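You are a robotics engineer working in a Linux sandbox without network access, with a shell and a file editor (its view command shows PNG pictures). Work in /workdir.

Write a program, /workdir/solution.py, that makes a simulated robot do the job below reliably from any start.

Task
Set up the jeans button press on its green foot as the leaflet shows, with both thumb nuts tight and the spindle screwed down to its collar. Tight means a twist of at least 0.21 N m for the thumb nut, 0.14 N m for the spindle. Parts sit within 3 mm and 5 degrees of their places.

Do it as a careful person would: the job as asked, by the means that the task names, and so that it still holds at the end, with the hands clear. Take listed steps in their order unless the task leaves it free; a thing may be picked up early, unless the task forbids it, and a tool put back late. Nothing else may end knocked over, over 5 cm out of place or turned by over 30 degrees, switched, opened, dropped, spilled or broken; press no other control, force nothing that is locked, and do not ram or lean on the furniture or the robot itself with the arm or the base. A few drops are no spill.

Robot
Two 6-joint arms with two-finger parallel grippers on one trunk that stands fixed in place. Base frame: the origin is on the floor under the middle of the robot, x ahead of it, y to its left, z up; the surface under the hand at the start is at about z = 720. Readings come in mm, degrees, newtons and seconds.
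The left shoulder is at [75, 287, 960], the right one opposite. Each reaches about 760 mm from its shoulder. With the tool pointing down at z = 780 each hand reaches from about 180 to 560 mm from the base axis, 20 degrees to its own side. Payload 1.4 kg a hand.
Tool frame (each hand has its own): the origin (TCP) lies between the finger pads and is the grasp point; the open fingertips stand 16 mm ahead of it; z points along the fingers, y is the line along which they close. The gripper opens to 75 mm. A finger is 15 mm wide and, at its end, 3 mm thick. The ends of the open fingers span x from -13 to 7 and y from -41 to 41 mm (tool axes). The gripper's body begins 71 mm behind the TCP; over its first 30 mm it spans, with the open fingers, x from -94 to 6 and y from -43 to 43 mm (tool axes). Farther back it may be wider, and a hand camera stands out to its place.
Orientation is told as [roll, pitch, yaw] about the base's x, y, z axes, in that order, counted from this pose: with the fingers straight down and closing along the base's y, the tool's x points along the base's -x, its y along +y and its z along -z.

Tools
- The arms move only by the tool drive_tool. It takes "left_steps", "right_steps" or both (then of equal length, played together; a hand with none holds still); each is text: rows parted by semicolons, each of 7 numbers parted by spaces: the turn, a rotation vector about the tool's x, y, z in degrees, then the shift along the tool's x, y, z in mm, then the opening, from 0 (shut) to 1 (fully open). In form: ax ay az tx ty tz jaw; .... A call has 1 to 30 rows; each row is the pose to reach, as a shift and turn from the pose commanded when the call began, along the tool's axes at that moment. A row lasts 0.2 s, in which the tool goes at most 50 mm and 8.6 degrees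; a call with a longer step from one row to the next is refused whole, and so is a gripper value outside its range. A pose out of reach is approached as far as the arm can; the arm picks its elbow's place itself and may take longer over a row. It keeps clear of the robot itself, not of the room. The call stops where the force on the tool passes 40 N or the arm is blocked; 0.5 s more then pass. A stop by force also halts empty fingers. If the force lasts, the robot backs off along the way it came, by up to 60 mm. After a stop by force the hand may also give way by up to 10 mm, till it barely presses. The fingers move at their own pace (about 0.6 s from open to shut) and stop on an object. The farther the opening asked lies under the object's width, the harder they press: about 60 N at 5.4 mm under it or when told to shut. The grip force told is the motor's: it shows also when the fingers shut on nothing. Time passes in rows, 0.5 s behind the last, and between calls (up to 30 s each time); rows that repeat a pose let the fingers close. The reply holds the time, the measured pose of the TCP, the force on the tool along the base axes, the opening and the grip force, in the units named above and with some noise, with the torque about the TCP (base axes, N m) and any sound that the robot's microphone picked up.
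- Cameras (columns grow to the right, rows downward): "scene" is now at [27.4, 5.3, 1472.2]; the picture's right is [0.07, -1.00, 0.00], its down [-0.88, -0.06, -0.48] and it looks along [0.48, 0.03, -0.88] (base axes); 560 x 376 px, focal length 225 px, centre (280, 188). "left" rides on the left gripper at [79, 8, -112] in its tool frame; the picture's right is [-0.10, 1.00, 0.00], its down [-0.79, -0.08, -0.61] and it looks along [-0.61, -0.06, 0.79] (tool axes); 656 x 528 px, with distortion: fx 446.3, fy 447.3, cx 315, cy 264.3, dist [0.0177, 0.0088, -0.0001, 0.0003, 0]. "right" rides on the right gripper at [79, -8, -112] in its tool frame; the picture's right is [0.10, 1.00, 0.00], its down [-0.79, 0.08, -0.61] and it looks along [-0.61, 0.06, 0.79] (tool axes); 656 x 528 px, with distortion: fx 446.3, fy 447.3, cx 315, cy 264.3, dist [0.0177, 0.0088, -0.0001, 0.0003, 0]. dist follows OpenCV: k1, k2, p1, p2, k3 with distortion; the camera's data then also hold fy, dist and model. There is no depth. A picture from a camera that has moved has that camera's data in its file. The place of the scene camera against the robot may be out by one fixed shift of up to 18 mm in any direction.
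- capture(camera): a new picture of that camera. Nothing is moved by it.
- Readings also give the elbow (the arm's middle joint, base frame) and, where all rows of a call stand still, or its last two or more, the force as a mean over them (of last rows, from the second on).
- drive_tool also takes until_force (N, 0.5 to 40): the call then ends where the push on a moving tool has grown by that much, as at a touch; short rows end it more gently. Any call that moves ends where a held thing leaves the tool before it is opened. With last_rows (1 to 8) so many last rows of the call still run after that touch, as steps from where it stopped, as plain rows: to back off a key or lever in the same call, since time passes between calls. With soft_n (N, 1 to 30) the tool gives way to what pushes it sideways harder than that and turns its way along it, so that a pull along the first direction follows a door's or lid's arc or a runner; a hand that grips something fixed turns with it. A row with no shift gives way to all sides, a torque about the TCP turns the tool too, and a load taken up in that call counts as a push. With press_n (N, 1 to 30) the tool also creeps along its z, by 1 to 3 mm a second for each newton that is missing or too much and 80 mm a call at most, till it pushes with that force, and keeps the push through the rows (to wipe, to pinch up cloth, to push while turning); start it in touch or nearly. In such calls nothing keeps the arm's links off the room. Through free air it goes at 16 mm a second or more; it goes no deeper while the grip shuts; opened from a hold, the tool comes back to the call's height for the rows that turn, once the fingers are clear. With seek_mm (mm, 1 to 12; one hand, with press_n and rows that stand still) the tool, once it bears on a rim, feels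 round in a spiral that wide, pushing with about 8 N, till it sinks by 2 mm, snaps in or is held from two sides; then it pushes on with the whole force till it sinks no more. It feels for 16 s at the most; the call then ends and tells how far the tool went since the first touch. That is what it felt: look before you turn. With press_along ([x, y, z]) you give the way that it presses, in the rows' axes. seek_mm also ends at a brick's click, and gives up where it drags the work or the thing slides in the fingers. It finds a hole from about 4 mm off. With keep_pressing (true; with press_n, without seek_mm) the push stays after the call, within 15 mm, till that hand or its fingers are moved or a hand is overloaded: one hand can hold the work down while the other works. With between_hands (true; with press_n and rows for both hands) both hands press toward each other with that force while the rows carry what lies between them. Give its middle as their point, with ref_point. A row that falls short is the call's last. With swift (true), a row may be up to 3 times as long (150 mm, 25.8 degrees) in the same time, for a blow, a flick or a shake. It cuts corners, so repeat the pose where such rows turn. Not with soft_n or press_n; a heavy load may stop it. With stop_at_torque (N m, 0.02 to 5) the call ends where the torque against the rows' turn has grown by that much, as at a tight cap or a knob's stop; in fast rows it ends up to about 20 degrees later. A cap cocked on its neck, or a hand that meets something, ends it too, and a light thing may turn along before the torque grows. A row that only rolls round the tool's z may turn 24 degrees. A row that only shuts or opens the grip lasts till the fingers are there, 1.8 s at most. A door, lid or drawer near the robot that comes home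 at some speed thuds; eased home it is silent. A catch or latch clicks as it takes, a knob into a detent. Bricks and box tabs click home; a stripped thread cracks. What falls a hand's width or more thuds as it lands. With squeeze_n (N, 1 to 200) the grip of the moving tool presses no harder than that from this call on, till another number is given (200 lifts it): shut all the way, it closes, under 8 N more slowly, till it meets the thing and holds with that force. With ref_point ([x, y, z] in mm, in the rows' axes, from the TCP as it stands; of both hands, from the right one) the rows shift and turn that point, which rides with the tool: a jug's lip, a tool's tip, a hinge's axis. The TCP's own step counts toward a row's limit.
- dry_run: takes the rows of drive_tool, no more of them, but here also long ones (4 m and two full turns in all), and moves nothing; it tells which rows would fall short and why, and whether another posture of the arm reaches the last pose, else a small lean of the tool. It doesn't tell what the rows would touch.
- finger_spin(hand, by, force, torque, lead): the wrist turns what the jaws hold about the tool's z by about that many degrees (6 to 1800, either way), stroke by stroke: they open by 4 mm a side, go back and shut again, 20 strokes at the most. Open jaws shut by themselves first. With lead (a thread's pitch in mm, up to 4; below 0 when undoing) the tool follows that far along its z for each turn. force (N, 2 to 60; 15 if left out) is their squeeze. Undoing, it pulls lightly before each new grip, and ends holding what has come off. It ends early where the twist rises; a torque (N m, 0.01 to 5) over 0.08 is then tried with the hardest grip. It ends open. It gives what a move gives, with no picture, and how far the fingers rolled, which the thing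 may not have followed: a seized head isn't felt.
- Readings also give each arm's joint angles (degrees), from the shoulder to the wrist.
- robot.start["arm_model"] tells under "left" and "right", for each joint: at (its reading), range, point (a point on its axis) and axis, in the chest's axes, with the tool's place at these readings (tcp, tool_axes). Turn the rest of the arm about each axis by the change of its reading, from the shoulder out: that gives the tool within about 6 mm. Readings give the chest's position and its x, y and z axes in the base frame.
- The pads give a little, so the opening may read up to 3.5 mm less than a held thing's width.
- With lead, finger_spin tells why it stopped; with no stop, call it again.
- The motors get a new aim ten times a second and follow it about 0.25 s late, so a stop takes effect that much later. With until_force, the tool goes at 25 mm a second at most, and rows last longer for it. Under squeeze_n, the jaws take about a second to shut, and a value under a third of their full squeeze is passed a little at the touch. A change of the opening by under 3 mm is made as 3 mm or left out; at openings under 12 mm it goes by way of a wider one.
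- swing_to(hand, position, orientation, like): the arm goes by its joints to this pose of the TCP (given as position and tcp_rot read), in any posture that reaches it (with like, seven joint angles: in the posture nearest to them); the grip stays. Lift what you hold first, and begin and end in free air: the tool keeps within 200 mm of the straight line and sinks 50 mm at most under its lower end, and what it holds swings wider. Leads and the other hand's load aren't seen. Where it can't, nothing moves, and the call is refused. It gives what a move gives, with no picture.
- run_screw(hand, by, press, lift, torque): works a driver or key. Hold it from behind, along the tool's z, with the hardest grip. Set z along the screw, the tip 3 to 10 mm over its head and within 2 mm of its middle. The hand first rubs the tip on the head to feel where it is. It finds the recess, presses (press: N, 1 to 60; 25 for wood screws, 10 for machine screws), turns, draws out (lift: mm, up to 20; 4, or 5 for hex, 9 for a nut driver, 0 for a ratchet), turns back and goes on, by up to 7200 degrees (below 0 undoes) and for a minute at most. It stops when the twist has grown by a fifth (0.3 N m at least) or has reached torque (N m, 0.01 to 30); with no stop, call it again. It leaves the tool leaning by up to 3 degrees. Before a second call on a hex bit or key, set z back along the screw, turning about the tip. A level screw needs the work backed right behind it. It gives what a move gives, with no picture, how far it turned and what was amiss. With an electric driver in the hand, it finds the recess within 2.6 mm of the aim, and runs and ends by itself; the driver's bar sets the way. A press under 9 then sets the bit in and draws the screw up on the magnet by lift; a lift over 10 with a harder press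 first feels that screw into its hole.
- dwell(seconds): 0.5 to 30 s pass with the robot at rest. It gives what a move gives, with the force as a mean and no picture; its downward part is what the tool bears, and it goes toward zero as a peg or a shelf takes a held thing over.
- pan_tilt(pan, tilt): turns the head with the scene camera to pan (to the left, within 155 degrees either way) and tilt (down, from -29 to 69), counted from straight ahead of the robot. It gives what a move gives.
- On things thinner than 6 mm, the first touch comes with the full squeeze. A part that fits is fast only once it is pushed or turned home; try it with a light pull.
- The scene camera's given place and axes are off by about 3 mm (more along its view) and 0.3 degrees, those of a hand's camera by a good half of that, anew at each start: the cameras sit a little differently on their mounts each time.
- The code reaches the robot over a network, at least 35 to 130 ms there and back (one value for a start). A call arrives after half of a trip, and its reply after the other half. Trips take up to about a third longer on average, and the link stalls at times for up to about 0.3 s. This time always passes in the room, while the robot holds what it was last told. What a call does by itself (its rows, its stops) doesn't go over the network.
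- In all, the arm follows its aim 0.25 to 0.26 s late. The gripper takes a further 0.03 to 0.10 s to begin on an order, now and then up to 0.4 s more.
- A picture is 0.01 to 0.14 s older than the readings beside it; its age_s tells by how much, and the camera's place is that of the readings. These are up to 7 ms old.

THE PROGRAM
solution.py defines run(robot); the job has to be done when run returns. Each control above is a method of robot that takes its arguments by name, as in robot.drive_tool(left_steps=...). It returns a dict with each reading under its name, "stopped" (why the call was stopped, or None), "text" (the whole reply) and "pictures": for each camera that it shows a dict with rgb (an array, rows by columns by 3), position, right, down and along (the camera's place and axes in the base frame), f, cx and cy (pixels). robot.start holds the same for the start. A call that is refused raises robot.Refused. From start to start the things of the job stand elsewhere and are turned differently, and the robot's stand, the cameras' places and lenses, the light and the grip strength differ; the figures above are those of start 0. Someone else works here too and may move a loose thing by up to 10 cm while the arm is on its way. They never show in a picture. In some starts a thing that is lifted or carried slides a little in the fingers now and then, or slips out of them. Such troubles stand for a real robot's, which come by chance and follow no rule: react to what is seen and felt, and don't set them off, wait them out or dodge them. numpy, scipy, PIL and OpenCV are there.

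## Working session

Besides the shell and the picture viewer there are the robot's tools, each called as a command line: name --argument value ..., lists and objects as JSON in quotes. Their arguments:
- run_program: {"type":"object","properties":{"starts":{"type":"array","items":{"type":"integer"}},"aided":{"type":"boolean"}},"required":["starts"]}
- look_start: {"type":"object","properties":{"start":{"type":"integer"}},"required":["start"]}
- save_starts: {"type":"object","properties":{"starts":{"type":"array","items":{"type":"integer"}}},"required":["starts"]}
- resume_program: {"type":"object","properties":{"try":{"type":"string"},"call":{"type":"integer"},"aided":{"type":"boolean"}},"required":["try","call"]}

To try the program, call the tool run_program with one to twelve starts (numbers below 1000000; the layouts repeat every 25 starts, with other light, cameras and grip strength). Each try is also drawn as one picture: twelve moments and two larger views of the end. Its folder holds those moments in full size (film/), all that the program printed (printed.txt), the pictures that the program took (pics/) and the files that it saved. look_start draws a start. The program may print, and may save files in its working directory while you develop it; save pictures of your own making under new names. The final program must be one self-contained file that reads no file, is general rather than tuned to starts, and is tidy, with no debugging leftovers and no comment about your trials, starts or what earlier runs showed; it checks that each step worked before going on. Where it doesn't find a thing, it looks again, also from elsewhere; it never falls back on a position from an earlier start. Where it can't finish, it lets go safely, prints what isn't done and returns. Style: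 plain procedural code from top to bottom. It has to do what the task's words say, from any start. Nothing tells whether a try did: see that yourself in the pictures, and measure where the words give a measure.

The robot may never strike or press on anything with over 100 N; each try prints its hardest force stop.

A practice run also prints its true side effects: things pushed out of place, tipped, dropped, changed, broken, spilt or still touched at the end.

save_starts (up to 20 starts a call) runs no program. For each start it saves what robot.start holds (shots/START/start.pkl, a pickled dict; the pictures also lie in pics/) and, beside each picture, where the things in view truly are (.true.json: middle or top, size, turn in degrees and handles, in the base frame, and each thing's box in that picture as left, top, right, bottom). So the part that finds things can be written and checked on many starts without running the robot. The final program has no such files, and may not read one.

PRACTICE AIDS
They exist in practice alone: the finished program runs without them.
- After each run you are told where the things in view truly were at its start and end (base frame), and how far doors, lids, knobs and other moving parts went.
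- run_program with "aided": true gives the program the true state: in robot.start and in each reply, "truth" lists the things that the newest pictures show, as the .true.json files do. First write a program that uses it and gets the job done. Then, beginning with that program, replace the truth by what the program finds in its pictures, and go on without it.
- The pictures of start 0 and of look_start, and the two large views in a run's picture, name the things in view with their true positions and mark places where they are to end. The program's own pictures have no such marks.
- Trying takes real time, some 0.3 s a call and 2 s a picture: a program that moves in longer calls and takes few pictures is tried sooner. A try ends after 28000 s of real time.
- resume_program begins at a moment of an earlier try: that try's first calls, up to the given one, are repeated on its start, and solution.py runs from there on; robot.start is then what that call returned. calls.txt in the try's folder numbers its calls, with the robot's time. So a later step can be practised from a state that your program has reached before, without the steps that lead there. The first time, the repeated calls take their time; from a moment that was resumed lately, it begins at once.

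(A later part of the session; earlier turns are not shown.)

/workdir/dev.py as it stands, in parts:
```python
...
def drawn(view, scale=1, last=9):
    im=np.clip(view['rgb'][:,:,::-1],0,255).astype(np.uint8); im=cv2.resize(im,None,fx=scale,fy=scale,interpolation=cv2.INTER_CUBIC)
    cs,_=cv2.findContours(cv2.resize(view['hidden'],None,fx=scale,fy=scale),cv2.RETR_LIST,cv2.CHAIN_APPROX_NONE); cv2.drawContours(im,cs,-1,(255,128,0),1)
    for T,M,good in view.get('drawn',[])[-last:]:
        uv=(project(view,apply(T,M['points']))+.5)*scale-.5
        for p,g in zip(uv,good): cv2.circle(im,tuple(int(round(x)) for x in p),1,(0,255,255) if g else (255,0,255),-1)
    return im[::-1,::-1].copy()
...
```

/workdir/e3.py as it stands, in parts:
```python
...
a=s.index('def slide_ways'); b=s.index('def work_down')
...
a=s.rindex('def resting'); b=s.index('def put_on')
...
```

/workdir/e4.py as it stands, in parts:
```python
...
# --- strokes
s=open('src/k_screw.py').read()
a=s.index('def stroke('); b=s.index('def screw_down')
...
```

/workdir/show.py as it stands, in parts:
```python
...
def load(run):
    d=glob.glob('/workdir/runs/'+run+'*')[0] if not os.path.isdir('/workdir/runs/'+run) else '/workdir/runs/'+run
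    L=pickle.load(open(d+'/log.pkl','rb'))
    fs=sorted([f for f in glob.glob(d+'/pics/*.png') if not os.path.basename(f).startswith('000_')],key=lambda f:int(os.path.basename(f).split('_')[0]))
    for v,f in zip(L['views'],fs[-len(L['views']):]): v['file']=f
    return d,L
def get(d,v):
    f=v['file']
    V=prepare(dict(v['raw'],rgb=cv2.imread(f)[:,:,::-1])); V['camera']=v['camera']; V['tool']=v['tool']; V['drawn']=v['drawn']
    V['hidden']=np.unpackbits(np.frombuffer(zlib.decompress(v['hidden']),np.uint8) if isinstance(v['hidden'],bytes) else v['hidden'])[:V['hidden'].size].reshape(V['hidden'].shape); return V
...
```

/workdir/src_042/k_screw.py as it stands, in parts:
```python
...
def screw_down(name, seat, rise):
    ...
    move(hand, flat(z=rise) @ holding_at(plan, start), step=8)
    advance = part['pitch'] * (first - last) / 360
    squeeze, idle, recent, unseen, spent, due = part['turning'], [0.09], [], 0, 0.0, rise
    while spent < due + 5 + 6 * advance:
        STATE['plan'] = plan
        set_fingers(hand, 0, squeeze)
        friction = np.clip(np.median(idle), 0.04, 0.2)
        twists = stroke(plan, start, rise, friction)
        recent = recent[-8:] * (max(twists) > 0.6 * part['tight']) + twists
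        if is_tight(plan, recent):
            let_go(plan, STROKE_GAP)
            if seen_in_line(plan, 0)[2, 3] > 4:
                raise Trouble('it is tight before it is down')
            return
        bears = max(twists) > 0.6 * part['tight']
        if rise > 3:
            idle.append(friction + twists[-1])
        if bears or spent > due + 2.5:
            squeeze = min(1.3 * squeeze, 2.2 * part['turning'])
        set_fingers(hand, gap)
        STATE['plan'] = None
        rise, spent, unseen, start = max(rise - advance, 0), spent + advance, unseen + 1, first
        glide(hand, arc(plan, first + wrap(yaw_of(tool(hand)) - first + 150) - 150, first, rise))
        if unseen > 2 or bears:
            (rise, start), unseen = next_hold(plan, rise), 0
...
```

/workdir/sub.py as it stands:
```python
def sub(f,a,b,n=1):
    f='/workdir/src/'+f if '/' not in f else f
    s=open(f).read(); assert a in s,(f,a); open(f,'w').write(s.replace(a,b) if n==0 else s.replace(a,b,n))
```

```bash
cd /workdir; python3 - <<'E'
from sub import sub
sub('k_screw.py',"""        recent = recent[-8:] * (max(twists) > 0.6 * part['tight']) + twists
""","""        bears = max(twists) > 0.6 * part['tight']
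        recent = recent[-8:] + twists if bears else []
""")
sub('k_screw.py',"""        bears = max(twists) > 0.6 * part['tight']
        if rise > 3:""","""        if rise > 3:""")
E
awk '/FITTED plate/{f=1} f' runs/043_start5/debug.txt | cut -c1-260 | head -24; echo; awk '/FITTED bridge/{f=1} f' runs/043_start6/debug.txt | cut -c1-220 | tail -n +14 | head -24
```

```text
[269 369] FITTED plate 0
[271 375] survey bridge 0.97 [625. -85.] nut 0.94 [441.  39.] nut 0.92 [342.   5.] block 0.92 [ 508. -242.] rest 0.93 [660.  85.]
[271 375] plan {'name': 'bridge', 'hand': 'right', 'tilt': 35, 'ease': 0.0, 'yaw': 382.0} [28, 19, 0, 0.0, 0.0, 5.0] [317.6 116.1 754.2] [ 3.   4.9 -8.2]
[275 382]   near 0.89 [(0.91, 308), (0.91, 308)] [625.8 -83.3 717.9] [ 1.1 -0.6 -2.1 -0.1  0.1 -1.4]
[278 386]   near 0.93 [(0.75, 232), (0.75, 232)] [624.9 -81.9 717.2] [ 1.6  0.7 -0.7 -0.2  0.1 -0.2]
[281 390]     down 1 [1.  0.1 1.2] 0.5
[282 392]   gripped 27.0 55.5 [-1.4 -0.5 -0.2  0.2 -0.5  0.3]
[285 394]   in hand bridge 0.76 225 [-0.1  0.6 -0.9 -0.2  0.  -0.3] y 0.4
[288 401]   in hand bridge 0.78 232 [ 0.   0.   0.1  0.1 -0.1  0. ] y 0.4
[289 403]     down 0 [ 0.2 -0.2  1.8] 0.7
[290 405]   set down, lowest 718.16 lean 0.64
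[293 408]    SOUND right joints allow a turn about the tool's z of: [120.0, -120.0] | heard: thud, thud
[295 412] survey nut 0.94 [441.  39.] nut 0.92 [342.   5.] block 0.92 [ 508. -242.] rest 0.94 [660.  85.]
[299 418]   any bridge [317.2 117.9 727.5] [(np.float64(0.49), 179, 24), (np.float64(0.44), 96, 10), (np.float64(0.42), 95, 22), (np.float64(0.4), 89, -2)]
[304 429]   any bridge [450.5 -47.7 735. ] [(np.float64(0.66), 1, 0), (np.float64(0.56), 1, 1), (np.float64(0.52), 0, 13), (np.float64(0.52), 3, 12)]
[309 441]   any bridge [392.2 117.9 727.5] [(np.float64(0.45), 2, -2), (np.float64(0.44), 90, -1), (np.float64(0.41), 94, 10), (np.float64(0.35), 2, -2)]
[312 447]   any bridge [354.7 182.8 727.5] [(np.float64(0.54), 90, 23), (np.float64(0.52), 180, 24), (np.float64(0.52), 90, 24), (np.float64(0.51), 180, 1)]
[315 453]   any bridge [279.7 182.8 727.5] [(np.float64(0.16), 179, 23), (np.float64(0.16), 0, 24), (np.float64(0.16), 1, 12), (np.float64(0.16), 1, -1)]
[318 460]   any bridge [242.2 117.9 727.5] [(np.float64(0.31), 97, 8), (np.float64(0.3), 98, -2), (np.float64(0.28), 96, 22), (np.float64(0.27), 86, 23)]
[321 466]   any bridge [279.7  52.9 727.5] [(np.float64(0.66), 174, 25), (np.float64(0.66), 90, 13), (np.float64(0.65), 178, 12), (np.float64(0.65), 179, 0)]
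[324 471]   any bridge [354.7  52.9 727.5] [(np.float64(0.57), 88, -1), (np.float64(0.57), 88, -1), (np.float64(0.37), 1, -1), (np.float64(0.35), 1, -2)]
[327 479] survey nut 0.94 [442.  41.] nut 0.93 [344.   6.] block 0.92 [ 505. -240.] rest 0.95 [661.  87.]
[329 481] survey nut 0.94 [341.   5.] nut 0.93 [439.  37.] block 0.92 [ 507. -240.] rest 0.94 [659.  86.]
[331 483] survey nut 0.95 [442.  39.] nut 0.94 [343.   6.] block 0.92 [ 505. -240.] rest 0.94 [660.  85.]

[336 484]    lined [-0.8 -0.3  3.6  0.  -0.1  0.2]
[338 487]   sunk to 4 rise 7.63 xy [0.3 0.4] lag [ 0.1  0.6  0.5 -1.2  1.   0.6] T -0.07 F 2.1 gap 27.0 30.4
[339 491] turned rise 9.17 xy [ 3.7 -0.4] lag [ 0.   2.4 -0.9  2.6  0.8 -1.2] T 0.11 F 0.8 gap 27.1 30.6
[340 493] pulled rise 8.75 xy [ 2.  -0.4] lag [ 0.1 -1.4 -1.2 -0.3 -1.  -0.8] T 0.06 F -7.6 gap 27.0 30.5
[342 494]   in hand nut 0.86 67 [-0.1  0.2  0.1 -0.2 -0.7 -0. ] y 0.3
[342 494]   press 0.65 135 [-0.5 -0.   1.3 -0.   0.  -0. ]
[345 497] strokes left 35 36.79 -103.21
[349 506]   press 0.19 66 [-0.3 -1.   0.3  0.   0.1 -0. ]
[349 506]   seen nut 0.19 22 [-0.4 -0.3  7.6 -0.1  0.5 -0. ] TRUE [([517.0, -2.0, 845.0], 140.0, 0)]
[351 508]   press 0.22 74 [-1.3 -0.5  0.8  0.  -0.1  0. ]
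[351 508]   seen nut 0.19 23 [-0.6 -0.2  7.7 -0.2 -0.4  0. ] TRUE [([517.0, -2.0, 845.0], 140.0, 0)]
[351 508] TROUBLE nut it is not to be seen in its place [([517.0, -2.0, 845.0], 140.0, 0), ([649.0, 21.0, 728.0], -150.0, 0)]
[354 513]   press 0.7 219 [-0.1 -1.1  1.2  0.   0.1  0.1]
[354 513]   seen nut 0.84 99 [-0.1 -0.   7.2  0.   0.2  0. ] TRUE [([517.0, -2.0, 845.0], 140.0, 0)]
[354 513] strokes left 35 36.79 -103.21
[357 519]   press 0.24 82 [-1.2  0.4  0.6 -0.  -0.1  0. ]
[357 519]   seen nut 0.23 27 [-1.7 -0.7  8.7  0.1 -1.2 -0. ] TRUE [([517.0, -2.0, 845.0], 140.0, 0)]
[359 520]   press 0.22 75 [-1.   0.2  0.6 -0.  -0.   0. ]
[359 520]   seen nut 0.18 21 [-0.2 -0.2  6.9  0.6  0.1 -0. ] TRUE [([517.0, -2.0, 845.0], 140.0, 0)]
[359 520] TROUBLE nut it is not to be seen in its place [([517.0, -2.0, 845.0], 140.0, 0), ([649.0, 21.0, 728.0], -150.0, 0)]
[362 526]   press 0.73 229 [-0.2 -0.7  1.1  0.   0.1  0.1]
[362 526]   seen nut 0.85 100 [ 0.4  0.5  7.9  0.3 -0.1  0. ] TRUE [([517.0, -2.0, 845.0], 140.0, 0)]
[362 526] strokes left 35 36.79 -103.21
[365 531]   press 0.2 67 [-0.7 -0.7 -0.1  0.   0.1 -0. ]
```

```bash
cd /workdir; python3 - <<'E'
from show import *
ims=[]
for run,cs in (('043_start5',(288,295,299)),('043_start6',(349,351,354))):
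    d,L=load(run)
    for c in cs:
        v=min(L['views'],key=lambda v:abs(v['call']-c)); im=drawn(get(d,v),last=3)
        ims.append(cv2.resize(im if v['hand']!='scene' else im[::-1,::-1],(480,386),interpolation=cv2.INTER_AREA))
cv2.imwrite('v/a.png',np.vstack([np.hstack(ims[:3]),np.hstack(ims[3:])]))
E
```

```text
(no output)
```

View /workdir/v/a.png

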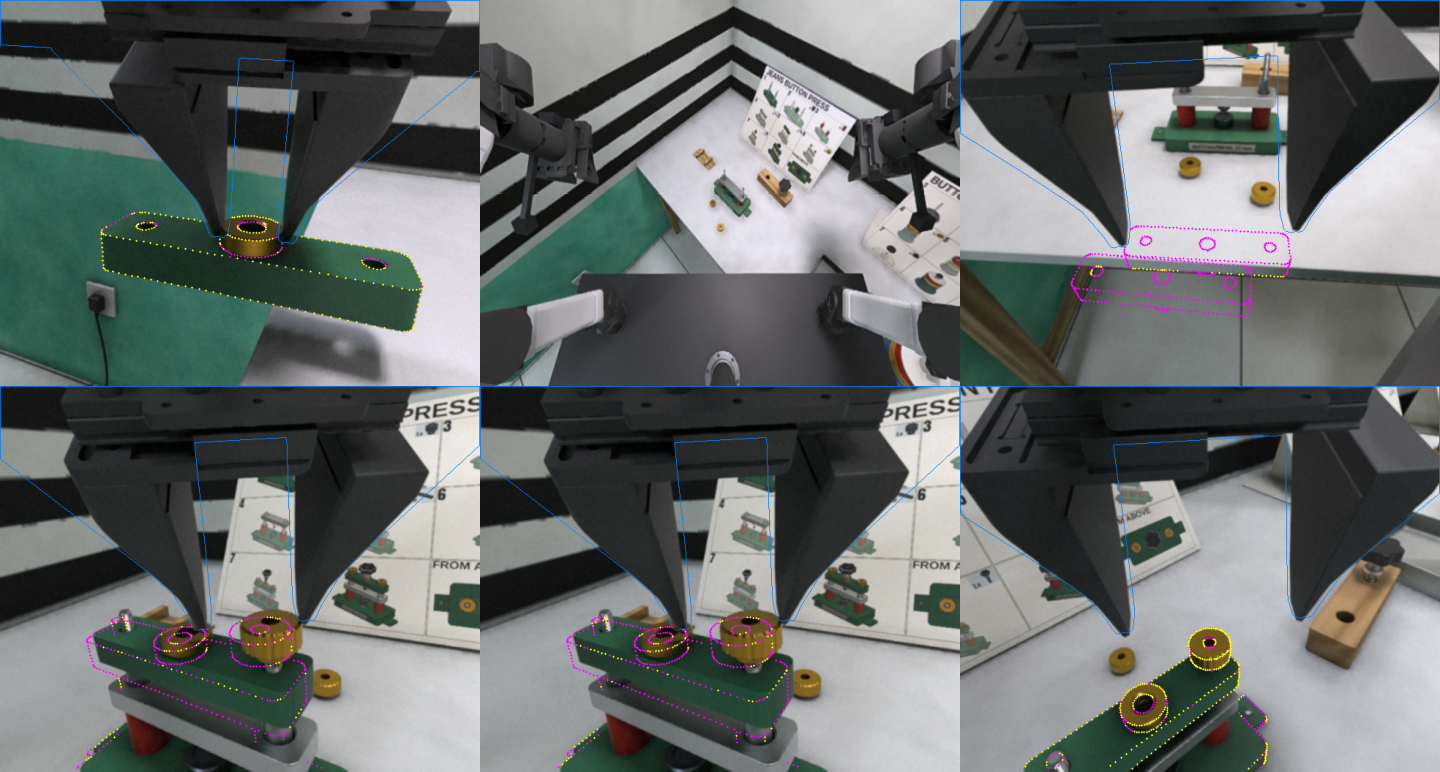

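```bash
cd /workdir; for s in 1 6; do grep -B5 -A3 "TROUBLE die" runs/043_start$s/debug.txt | cut -c1-200; echo; done; awk '/FITTED die/{exit} /plan/{f=1} f' runs/043_start10/debug.txt | cut -c1-170 | head -50; grep -h errors runs/043_start{6,10}/debug.txt;  grep -h " foot " runs/043_start6/debug.txt | head -12
```

```text
[73 111]   pushed rise 1.44 xy [-0.   0.5] lag [0.2 2.1 0.6 2.  0.1 0.4] T -0.07 F 6.6 gap 27.2 51.0
[78 116]   press 0.45 129 [ 0.3 -1.4  0.5  0.   0.   0. ]
[78 116]   seen die 0.31 31 [ 0.3 -1.   0.1  0.6  0.3  0. ] TRUE [([467.0, 100.0, 742.0], -72.0, 0)]
[80 118]   press 0.45 128 [ 0.2 -1.4  0.1  0.   0.   0. ]
[80 118]   seen die 0.3 30 [ 0.1 -1.  -0.4  0.1  1.  -0. ] TRUE [([467.0, 100.0, 742.0], -72.0, 0)]
[80 118] TROUBLE die it is not to be seen in its place [([467.0, 100.0, 742.0], -72.0, 0), ([553.0, -143.0, 738.0], -106.0, 0)]
[83 123]   press 0.78 483 [ 0.1 -0.5  0.   0.   0.2  0.1]
[83 123]   seen die 0.84 85 [ 0.3 -0.1  0.4 -0.4 -0.6 -0. ] TRUE [([467.0, 100.0, 742.0], -72.0, 0)]
[83 123] FITTED die 1

[80 122]   pushed rise 0.39 xy [0.5 0.2] lag [-0.3  2.1 -0.2  1.7  0.1 -0.3] T -0.03 F 5.0 gap 26.6 51.9
[85 127]   press 0.55 156 [-0.7 -1.2  0.2  0.   0.   0. ]
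[85 127]   seen die 0.33 33 [-0.9 -0.2  1.  -0.5 -0.1  0. ] TRUE [([517.0, 50.0, 742.0], -31.0, 0)]
[87 128]   press 0.53 152 [-0.7 -1.2  0.1  0.   0.   0. ]
[87 128]   seen die 0.3 30 [-0.9 -0.4  0.9 -0.4  0.   0. ] TRUE [([517.0, 50.0, 742.0], -31.0, 0)]
[87 128] TROUBLE die it is not to be seen in its place [([517.0, 50.0, 742.0], -31.0, 0), ([526.0, -237.0, 738.0], -78.0, 0)]
[90 134]   press 0.83 492 [ 0.8  0.3 -0.9  0.1  0.1  0.1]
[90 134]   seen die 0.84 85 [ 0.5  0.6  2.1 -0.7 -0.1 -0. ] TRUE [([517.0, 50.0, 742.0], -31.0, 0)]
[90 134] FITTED die 1

[47 72] plan {'name': 'die', 'hand': 'left', 'tilt': 55, 'ease': 0.5, 'seat_yaw': 361.54, 'yaw': -50.0} [28, 3, 0, 0.0, 0.0, 5.0]
[51 80]   near 0.88 [(0.83, 425), (0.82, 424)] [ 502.1 -157.5  723.5] [ 5.1  4.   3.5 -0.2 -0.3 -0.3]
[51 80]   near 0.8 [(0.83, 84), (0.83, 84)] [ 480.  -118.5  758.8] [ 0.3 -0.  -0.5  0.   0.   0. ]
[54 85]   near 0.91 [(0.71, 325), (0.71, 328)] [ 501.6 -158.   722.6] [ 0.1 -0.6 -0.9 -0.  -0.   0.5]
[54 85]   near 0.89 [(0.73, 73), (0.73, 73)] [ 478.6 -118.5  758.6] [-0.5 -0.2  0.2  0.  -0.2  0.2]
[57 90]     down 1 [ 0.4 -1.   1.6] 0.59
[58 91]   gripped 26.7 54.5 [-1.8 -0.6 -0.2 -0.1 -0.4 -0.4]
[61 94]   in hand die 0.64 58 [ 2.1  0.8 -0.1  0.6 -1.5  0. ] y 0.8
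[64 98]   in hand die 0.68 62 [ 0.2  0.  -0.  -0.  -0.1 -0. ] y 0.7
[64 98]   press 0.73 272 [ 2.   0.3 -0.5  0.1 -0.   0.1]
[66 102]     down 1 [-0.2  0.8 -1. ] 0.5
[68 103]   in hand die 0.56 50 [-0.1 -0.  -0.  -0.  -0.1 -0. ] y 0.7
[68 103]   press 0.75 259 [-0.6  0.5 -0.3  0.   0.   0.1]
[68 103]    lined [-0.1 -1.6  0.7 -0.   0.  -0.3]
[70 107]     down 1 [-0.4  2.8 -3.1] 0.72
[72 108]   in hand die 0.45 65 [-4.8 -0.7 -0.9 -2.6  8.6 -0. ] y 1.7
[72 108]   press 0.76 250 [-0.2  0.3  0.3 -0.  -0.1  0. ]
[72 108]    lined [ 6.9 -3.9  4.1 -0.1 -1.3 -0.2]
[72 108] TROUBLE die it does not come in line with its place [([515.0, 53.0, 756.0], -21.0, 2), ([497.0, -167.0, 738.0], -62.0, 0)]
[75 113]   in hand die 0.46 43 [ 2.8  1.1  1.6  2.6 -7.7  0.1] y 1.7
[75 113]   press 0.74 269 [ 0.8  1.4 -0.7  0.1 -0.   0.1]
[77 117]     down 1 [-2.3  2.6 -3.1] 0.71
[79 118]   in hand die 0.55 61 [-5.5 -3.3 -0.9 -1.2  6.9  0. ] y 0.6
[79 118]   press 0.68 223 [ 1.1 -0.7  0.4 -0.1 -0.   0.1]
[79 118]    lined [10.7 -0.4  4.2 -0.2 -1.1 -0.2]
[80 120]     down 0 [-0.1  0.6  0.2] 0.75
[82 122]   in hand die 0.64 58 [ 6.9  2.8  1.6  1.2 -7.8  0.2] y 0.8
[82 122]   press 0.79 254 [ 0.2 -0.3 -0.1  0.   0.   0. ]
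[82 122]    lined [-9.  -0.6 -2.2  0.3  1.1 -0.1]
[82 122] TROUBLE die it does not come in line with its place [([523.0, 51.0, 761.0], -21.0, 6), ([497.0, -167.0, 738.0], -62.0, 0)]
[85 127]   in hand die 0.67 60 [ 0.6  0.  -0.1 -0.1 -0.3  0. ] y 0.6
[86 129]     down 0 [-0.8 -1.9  0.1] 0.67
[87 131]   set down, lowest 720.51 lean 2.84
[93 140]   press 0.77 458 [ 2.  -0.3 -0.5  0.   0.   0.1]
[93 140]   seen die 0.13 13 [-0.4 -0.8  4.2  0.3 -0.1  0. ] TRUE []
[95 144] survey bridge 0.93 [403. 217.] sleeve 0.91 [520. 282.] sleeve 0.85 [440.  20.] nut 0.86 [ 559. -277.] nut 0.86 [610. -68.] block 0.88 [ 495. -154.] rest 0.87 [65
[99 150]   any die [352.1  -2.3 740.7] [(np.float64(1.65), 0, 0), (np.float64(1.55), 23, 1), (np.float64(1.54), 22, 1), (np.float64(1.54), 21, 1)]
[104 164]   any die [350.    3.7 739.8] [(np.float64(1.33), 26, -1), (np.float64(1.33), 26, -1), (np.float64(1.32), 26, -1), (np.float64(1.31), 7, -2)]
[104 164]   best 2.8 [350.    3.7 739.8] lean 0.47 low 719.89 TRUE [([352.0, -7.0, 733.0], -68.0, 0), ([497.0, -167.0, 738.0], -62.0, 0)]
[104 164] plan {'name': 'die', 'hand': 'left', 'tilt': 20, 'ease': 0.74, 'seat_yaw': 361.54, 'yaw': 309.96} [28, 3, 0, 0.0, 0.0, 5.0]
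[107 175]   near 0.94 [(0.81, 88), (0.82, 89)] [351.9  -0.4 735.3] [ 2.  -4.1  2.3  0.   0.  -0. ]
[110 179]   near 0.95 [(0.74, 85), (0.74, 85)] [351.1   0.7 735.2] [-0.8  1.1 -0.1 -0.   0.  -0. ]
[114 186]     down 2 [ 0.4 -0.6 -1. ] 0.68
[115 187]   gripped 26.6 54.1 [ 0.7 -0.1  1.8 -0.8 -0.2 -0.4]
[118 190]   in hand die 0.72 55 [ 1.1 -0.1 -0.1 -0.4 -0.6 -0. ] y 0.7
[121 195]   in hand die 0.91 68 [-0.1 -0.  -0.  -0.1 -0.1 -0. ] y 0.6
[121 195]   press 0.8 409 [ 1.5  0.1 -0.6  0.1 -0.1  0.3]
[123 198]     down 1 [-0.7  0.8 -2.9] 0.69
[125 200]   in hand die 0.83 62 [-0.1  0.1  0.1 -0.1 -0.1 -0. ] y 0.7
[125 200]   press 0.83 356 [-0.4  0.1  0.1  0.  -0.   0.1]
[46 73] errors [-0.  -0.3 -0.2  3.7  2.7 -3.1  0.1 -0.3  2.1 -0.3  0.2  0.2  1.1 -0.3  0.3  0.9  0.1 -1.6  3.9 -1.5 -0.5  0.  -0.1 -0.2 12.5 10.   0.7 -0.4] foot [505.3  60.1 719.6]
[46 72] errors [ 2.  -0.3  0.   2.5  0.1  2.5  0.7 -1.3  0.8 -0.1  0.1  0.1  0.6 -0.5  0.  -1.4  2.4 -0.7  2.1 -1.3  0.1 -0.1 -0.  -0.1 15.9 -2.8  1.5  0.3] foot [514.6  63.8 720.3]
[10 15]   foot left 0.86 572 [-13.8  -3.    5.1  -1.    4.6   3.1]
[13 19]   foot left 0.85 548 [ 3.  -1.  -0.9 -0.2 -0.3 -0. ]
[16 24]   foot left 0.85 475 [-1.   0.6  0.3  0.2 -0.2 -0.2]
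[19 28]   foot left 0.74 489 [-1.1  0.7  1.3  0.   0.  -0.1]
[22 33]   foot left 0.92 605 [-2.1  0.3  1.2  0.2  0.4  0.3]
[25 38]   foot left 0.88 562 [ 0.9 -0.5 -0.8  0.4  0.   0.3]
[30 48]   foot right 0.83 553 [ -3.6 -16.6   1.8  -0.9  -0.2   0.9]
[33 52]   foot right 0.9 598 [-0.2  0.9  2.8 -0.2 -0.6  0.1]
[36 56]   foot right 0.91 598 [-2.2 -0.1 -1.3  0.2 -0.  -0.2]
[39 60]   foot right 0.89 582 [-0.7 -0.5  0.2  0.1 -0.  -0.1]
[42 65]   foot right 0.77 487 [-0.4 -0.5 -0.8  0.5 -0.1 -0.1]
[45 69]   foot right 0.82 439 [ 1.   2.4 -1.3  0.2  0.1  0.2]
```

```bash
cd /workdir; ls; wc -l src/*.py
```

```text
build.py
cal.py
dev.py
e1.py
e2.py
e3.py
e4.py
e5.py
e6.py
e7.py
e8.py
footfits.pkl
geo.py
geo2.py
geo3.py
kin.py
lib0.py
old
parts.py
pics
runs
shots
show.py
solution.py
src
src_039
src_041
src_042
st.py
start0
sub.py
t_any.py
t_any2.py
t_any3.py
t_body.py
t_body2.py
t_die.py
t_drop.py
t_far.py
t_map.py
t_plan.py
t_plan2.py
t_scene.py
tq.py
tr.py
tr2.py
v
vis.py
x1.py
x10.py
x11.py
x12.py
x15.py
x16.py
x3.py
x4.py
x5.py
x6.py
x7.py
x8.py
x9.py
zoom.py
   155 src/a_base.py
    99 src/b_models.py
   301 src/c_vision.py
    68 src/d_survey.py
    90 src/e_calib.py
   191 src/f_motion.py
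   263 src/g_plan.py
   217 src/h_find.py
   137 src/i_take.py
   230 src/j_put.py
   131 src/k_screw.py
   105 src/l_run.py
    49 src/z_debug.py
  2036 total
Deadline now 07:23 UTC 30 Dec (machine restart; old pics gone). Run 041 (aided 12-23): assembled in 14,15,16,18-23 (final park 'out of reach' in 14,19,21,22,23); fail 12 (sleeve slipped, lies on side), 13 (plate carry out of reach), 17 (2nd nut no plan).
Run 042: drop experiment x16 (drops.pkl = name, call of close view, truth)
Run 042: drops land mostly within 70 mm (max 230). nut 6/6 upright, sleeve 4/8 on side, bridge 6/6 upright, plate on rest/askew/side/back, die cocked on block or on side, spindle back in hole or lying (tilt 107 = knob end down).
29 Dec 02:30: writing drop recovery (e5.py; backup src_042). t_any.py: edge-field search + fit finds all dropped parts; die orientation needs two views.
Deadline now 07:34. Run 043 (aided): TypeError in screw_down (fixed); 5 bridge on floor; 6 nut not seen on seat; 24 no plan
```

```bash
cd /workdir; cat src/a_base.py src/b_models.py
```

```text
"""Sets up the jeans button press in the leaflet's order.

The head camera finds the parts. Each hand camera is calibrated on the fixed foot and then
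measures the parts on the table, in the fingers and on the press by fitting their edges.
Lengths are in mm, angles in degrees, poses are 4 x 4 matrices.
"""
from functools import partial
from itertools import product

import cv2
import numpy as np
from scipy.spatial.transform import Rotation

TABLE = 720.0
SIDE = {'left': 1, 'right': -1}
STATE = {}


class Trouble(Exception):
    """A step has not worked."""


# ---------------------------------------------------------------- poses

def turn(vector):
    return Rotation.from_rotvec(vector, degrees=True).as_matrix()


def about(axis, angle):
    c, s = np.cos(np.radians(angle)), np.sin(np.radians(angle))
    i, j = (axis + 1) % 3, (axis + 2) % 3
    R = np.eye(3)
    R[i, i], R[i, j], R[j, i], R[j, j] = c, -s, s, c
    return R


def pose(R, p):
    T = np.eye(4)
    T[:3, :3], T[:3, 3] = R, p
    return T


def flat(x=0.0, y=0.0, z=0.0, yaw=0.0):
    return pose(about(2, yaw), [x, y, z])


def inv(T):
    return pose(T[:3, :3].T, -T[:3, :3].T @ T[:3, 3])


def apply(T, points):
    return np.asarray(points, float) @ T[:3, :3].T + T[:3, 3]


def twist(x):
    return pose(turn(x[3:]), x[:3])


def untwist(T):
    return np.r_[T[:3, 3], Rotation.from_matrix(T[:3, :3]).as_rotvec(degrees=True)]


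def yaw_of(T):
    return np.degrees(np.arctan2(-T[0, 1], T[1, 1]))


def lean_of(T):
    return np.degrees(np.arccos(np.clip(T[2, 2], -1, 1)))


def wrap(angle, period=360):
    return (angle + period / 2) % period - period / 2


def apart(A, B):
    return np.hypot(*(A[:2, 3] - B[:2, 3]))


# ---------------------------------------------------------------- the arms

DOWN = np.diag([-1.0, 1.0, -1.0])
WRIST_TO_TCP = np.array([44.0, 0.0, 166.3])
UPPER_ARM = 264.0
FOREARM = np.array([245.0, 0.0, 60.0])
WRIST_LINK = 74.0
JOINT_LOW = np.array([-140, -60, 24, -80, -80, -112])
JOINT_HIGH = np.array([140, 110, 168, 80, 80, 112])
HAND_BALLS = np.array([(-21, 0, -10, 53), (-41, 0, -73, 78), (89, 0, -122, 21)], float)   # middle and radius


def other(hand):
    return 'right' if hand == 'left' else 'left'


def arm_base(hand):
    return np.array([60.0, 300.0 * SIDE[hand], 960.0])


def heading(hand, point):
    way = point[:2] - arm_base(hand)[:2]
    return np.degrees(np.arctan2(way[1], way[0]))


def aim(yaw, tilt):
    """The tool's axes with the fingers pointing down and leaning by tilt toward yaw."""
    return about(2, yaw) @ about(1, -tilt) @ DOWN


def chain(hand, q):
    """The tool's pose, and each joint's axis and a point on it."""
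    R1 = about(2, q[0])
    shoulder = arm_base(hand) + R1 @ [20, 0, 0]
    elbow = shoulder + R1 @ about(1, q[1]) @ [0, 0, UPPER_ARM]
    knuckle = elbow + R1 @ about(1, q[1] + q[2] - 90) @ FOREARM
    R4 = R1 @ about(1, q[1] + q[2] + q[3] - 180)
    wrist = knuckle - R4[:, 2] * WRIST_LINK
    R5 = R4 @ about(0, q[4])
    R = R5 @ about(2, q[5]) @ DOWN
    axes = np.array([R1[:, 2], R1[:, 1], R1[:, 1], R1[:, 1], R4[:, 0], R5[:, 2]])
    points = np.array([arm_base(hand), shoulder, elbow, knuckle, wrist, wrist])
    return pose(R, wrist + R @ WRIST_TO_TCP), axes, points


def joints(hand, T):
    """The joint angles for a tool pose, elbow up. Out of reach, the elbow is straight."""
    wrist = T[:3, 3] - T[:3, :3] @ WRIST_TO_TCP - arm_base(hand)
    q0 = np.degrees(np.arctan2(wrist[1], wrist[0]))
    M = about(2, -q0) @ T[:3, :3] @ DOWN
    pitch = np.arctan2(M[0, 2], M[2, 2])
    out = np.hypot(wrist[0], wrist[1]) + WRIST_LINK * np.sin(pitch) - 20
    up = wrist[2] + WRIST_LINK * np.cos(pitch)
    length = np.linalg.norm(FOREARM)
    bend = np.arccos(np.clip((out ** 2 + up ** 2 - UPPER_ARM ** 2 - length ** 2) / (2 * UPPER_ARM * length), -1, 1))
    q1 = np.arctan2(out, up) - np.arctan2(length * np.sin(bend), UPPER_ARM + length * np.cos(bend))
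    q2 = bend + np.arctan2(FOREARM[2], FOREARM[0])
    roll = np.arcsin(np.clip(-M[1, 2], -1, 1))
    return np.r_[q0, np.degrees([q1, q2, pitch + np.pi - q1 - q2, roll, np.arctan2(M[1, 0], M[1, 1])])]


def off_body(hand, T):
    """How far the hand stays from the robot's platform, mast and shoulder at this true tool pose."""
    read = chain(hand, joints(hand, T) - STATE['errors'][OFFSETS[hand]])[0]
    x, y, z = apply(read, HAND_BALLS[:, :3]).T
    platform = np.linalg.norm(np.maximum([x - 155, np.abs(y) - 420, z - 856], 0), axis=0)
    shoulder = np.linalg.norm(np.maximum([np.hypot(x - 63, np.abs(y) - 300) - 47, z - 1018], 0), axis=0)
    return (np.min([platform, shoulder, np.hypot(x, y) - 70], axis=0) - HAND_BALLS[:, 3]).min()


def room(hand, T):
    """What the arm has to spare at this true tool pose: degrees in its tightest joint, or mm of reach or to the body."""
    q = joints(hand, T) - STATE['errors'][OFFSETS[hand]]
    if joints(hand, T)[2] < 15:
        return -20.0
    reach = 129 * (np.cos(np.radians(JOINT_LOW[2] - 14)) - np.cos(np.radians(q[2] - 14)))
    return min((q - JOINT_LOW).min(), (JOINT_HIGH - q).min(), reach, off_body(hand, T) - 6)

# ---------------------------------------------------------------- shapes of the parts

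def prism(x, half_x, half_y, radius, z0, z1, colour, kind='solid', lobes=0.0):
    """An upright prism with rounded corners. Its kind is 'solid', 'hole', 'cover' (edges unused)
    or 'under' (in the shadow, with edges unused, while the part is upright)."""
    core = np.array([half_x - radius, half_y - radius], float)
    count = int(np.clip(round(radius * 1.1), 2, 18))
    bow = (np.arange(count) + 0.5) / count * np.pi / 2
    bow = np.c_[np.cos(bow), np.sin(bow)]
    rim, out = [], []
    for quarter in range(4):
        a, b = core if quarter % 2 == 0 else core[::-1]
        n = int(round(b / 1.6))
        side = np.c_[np.full(n, a + radius), ((np.arange(n) + 0.5) / max(n, 1) * 2 - 1) * b]
        R = about(2, 90 * quarter)[:2, :2]
        rim.append(np.r_[side, [a, b] + radius * bow] @ R.T)
        out.append(np.r_[np.tile([1.0, 0.0], (n, 1)), bow] @ R.T)
    rim, out = np.vstack(rim), np.vstack(out)
    if lobes:
        rim = rim - out * lobes * (1 - np.cos(6 * np.arctan2(rim[:, 1:], rim[:, :1]))) / 2
        out = (np.roll(rim, -1, 0) - np.roll(rim, 1, 0))[:, ::-1] * [1, -1]
        out /= np.linalg.norm(out, axis=1, keepdims=True)
    return dict(at=np.array([x, 0.0]), core=core, radius=radius, z=(z0, z1), colour=colour, kind=kind,
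                rim=rim + [x, 0], out=out, lobes=lobes)


def rod(x, radius, z0, z1, colour, kind='solid', lobes=0.0):
    return prism(x, radius, radius, radius, z0, z1, colour, kind, lobes)


def moved(model, x, z, yaw=0):
    """The model shifted, with its lobes turned by yaw."""
    R = about(2, yaw)[:2, :2]
    model = [dict(p, rim=p['rim'] @ R.T, out=p['out'] @ R.T) if p['lobes'] else p for p in model]
    return [dict(p, at=p['at'] + [x, 0], rim=p['rim'] + [x, 0], z=(p['z'][0] + z, p['z'][1] + z)) for p in model]


POST_X, FOOT_TOP, POST_TOP, STUD_TOP = 52.0, 22.0, 92.0, 120.0
DIE_X, SPINDLE_X, BLOCK_TOP, COLLAR_Z, REST_TOP = -45.0, 40.0, 36.0, 49.0, 22.0
MODELS = {
    'foot': [prism(0, 79.8, 39.85, 8.1, 0.6, 21.7, 'green'), prism(0, 103.6, 15.6, 2, 0.6, 6.3, 'green'),
             rod(0, 9.4, 0, 21.7, 'black', 'hole')]
            + [rod(s * POST_X, 6.95, 21.7, 91.2, 'steel') for s in (-1, 1)]
            + [rod(s * POST_X, 3.9, 91.2, 119.6, 'steel') for s in (-1, 1)],
    'die': [rod(0, 13.8, 0.3, 13.4, 'black'), rod(0, 7.9, -13, 0, 'black')],
    'sleeve': [rod(0, 12.8, 0.3, 35.8, 'red'), rod(0, 7.5, 0, 35.8, 'black', 'hole')],
    'plate': [prism(0, 67.85, 15.85, 5.9, 0.3, 13.8, 'steel'), rod(0, 9, -12, 0, 'black', 'under')]
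             + [rod(s * POST_X, 8.5, 0, 14, 'steel', 'hole') for s in (-1, 1)],
    'bridge': [prism(0, 67.9, 15.9, 6.3, 0.3, 18, 'green'), rod(0, 13.8, 18, 25.6, 'brass'),
               rod(0, 6.3, 0, 25.6, 'black', 'hole')] + [rod(s * POST_X, 4.6, 0, 18, 'black', 'hole') for s in (-1, 1)],
    'nut': [rod(0, 13.55, 5.5, 15.6, 'brass'), rod(0, 10, 0, 5.5, 'brass', 'under'), rod(0, 4.15, 0, 15.9, 'black', 'hole')],
    'spindle': [rod(0, 5.9, -45, 0, 'steel'), rod(0, 10.85, 0, 5, 'steel'), rod(0, 6.9, 5, 22.5, 'steel'),
                rod(0, 24.35, 22.5, 37.6, 'black', lobes=4.1)],
    'block': [prism(0, 84.8, 24.8, 3.9, 0.5, 35.7, 'wood')],
    'rest': [prism(0, 59.8, 24.8, 1, 0.3, 5.2, 'wood')] + [prism(s * 30, 5.8, 22.6, 1, 5.2, 21.8, 'wood') for s in (-1, 1)],
}
MODELS['spindle'] = moved(MODELS['spindle'], 0, 0, 30)
POST = moved(MODELS['foot'][4::2], -POST_X, 0)
# The parts that wait in a holder, and their places in it.
HOLDERS = {'die': ('block', flat(DIE_X, 0, BLOCK_TOP)), 'spindle': ('block', flat(SPINDLE_X, 0, COLLAR_Z)),
           'plate': ('rest', flat(z=REST_TOP))}

# Top and side colours, in a picture where the table is 170.
PAINT = {'green': ((58, 104, 76), (40, 76, 54)), 'red': ((140, 42, 42), (112, 26, 26)),
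         'brass': ((185, 138, 50), (135, 98, 36)), 'wood': ((165, 122, 78), (122, 86, 52)),
         'steel': ((108, 108, 110), (100, 100, 100)), 'black': ((56, 56, 58), (36, 36, 38))}



def upper(name):
    """A part's model without the pin or shank that sticks in a hole."""
    return [p for p in MODELS[name] if p['z'][1] > 0 or p['kind'] == 'under']


def holder(name):
    """What a part is looked for as, and its place in that."""
    return HOLDERS[name] if name in HOLDERS and name not in STATE['taken'] else (name, flat())


def model_of(name, but=None):
    """A thing's model, with the parts that it still holds."""
    held = [(part, holder(part)[1]) for part in HOLDERS if part not in (name, but) and holder(part)[0] == name]
    return MODELS[name] + [p for part, inside in held for p in moved(upper(part), inside[0, 3], inside[2, 3])]


def lowest(name, place):
    return min(apply(place, np.c_[p['rim'], np.full(len(p['rim']), z)])[:, 2].min() for p in MODELS[name] for z in p['z'])


def middle_of(name, place):
    widest = max(MODELS[name], key=lambda p: p['radius'] + p['core'][0])
    return apply(place, [0, 0, np.mean(widest['z'])])


def resting_on(name, R, point):
    """The pose of a part with these axes that rests on the point's level, with its middle over the point."""
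    T = pose(R, 0)
    return flat(*(point - middle_of(name, T))[:2], point[2] - lowest(name, T)) @ T
```

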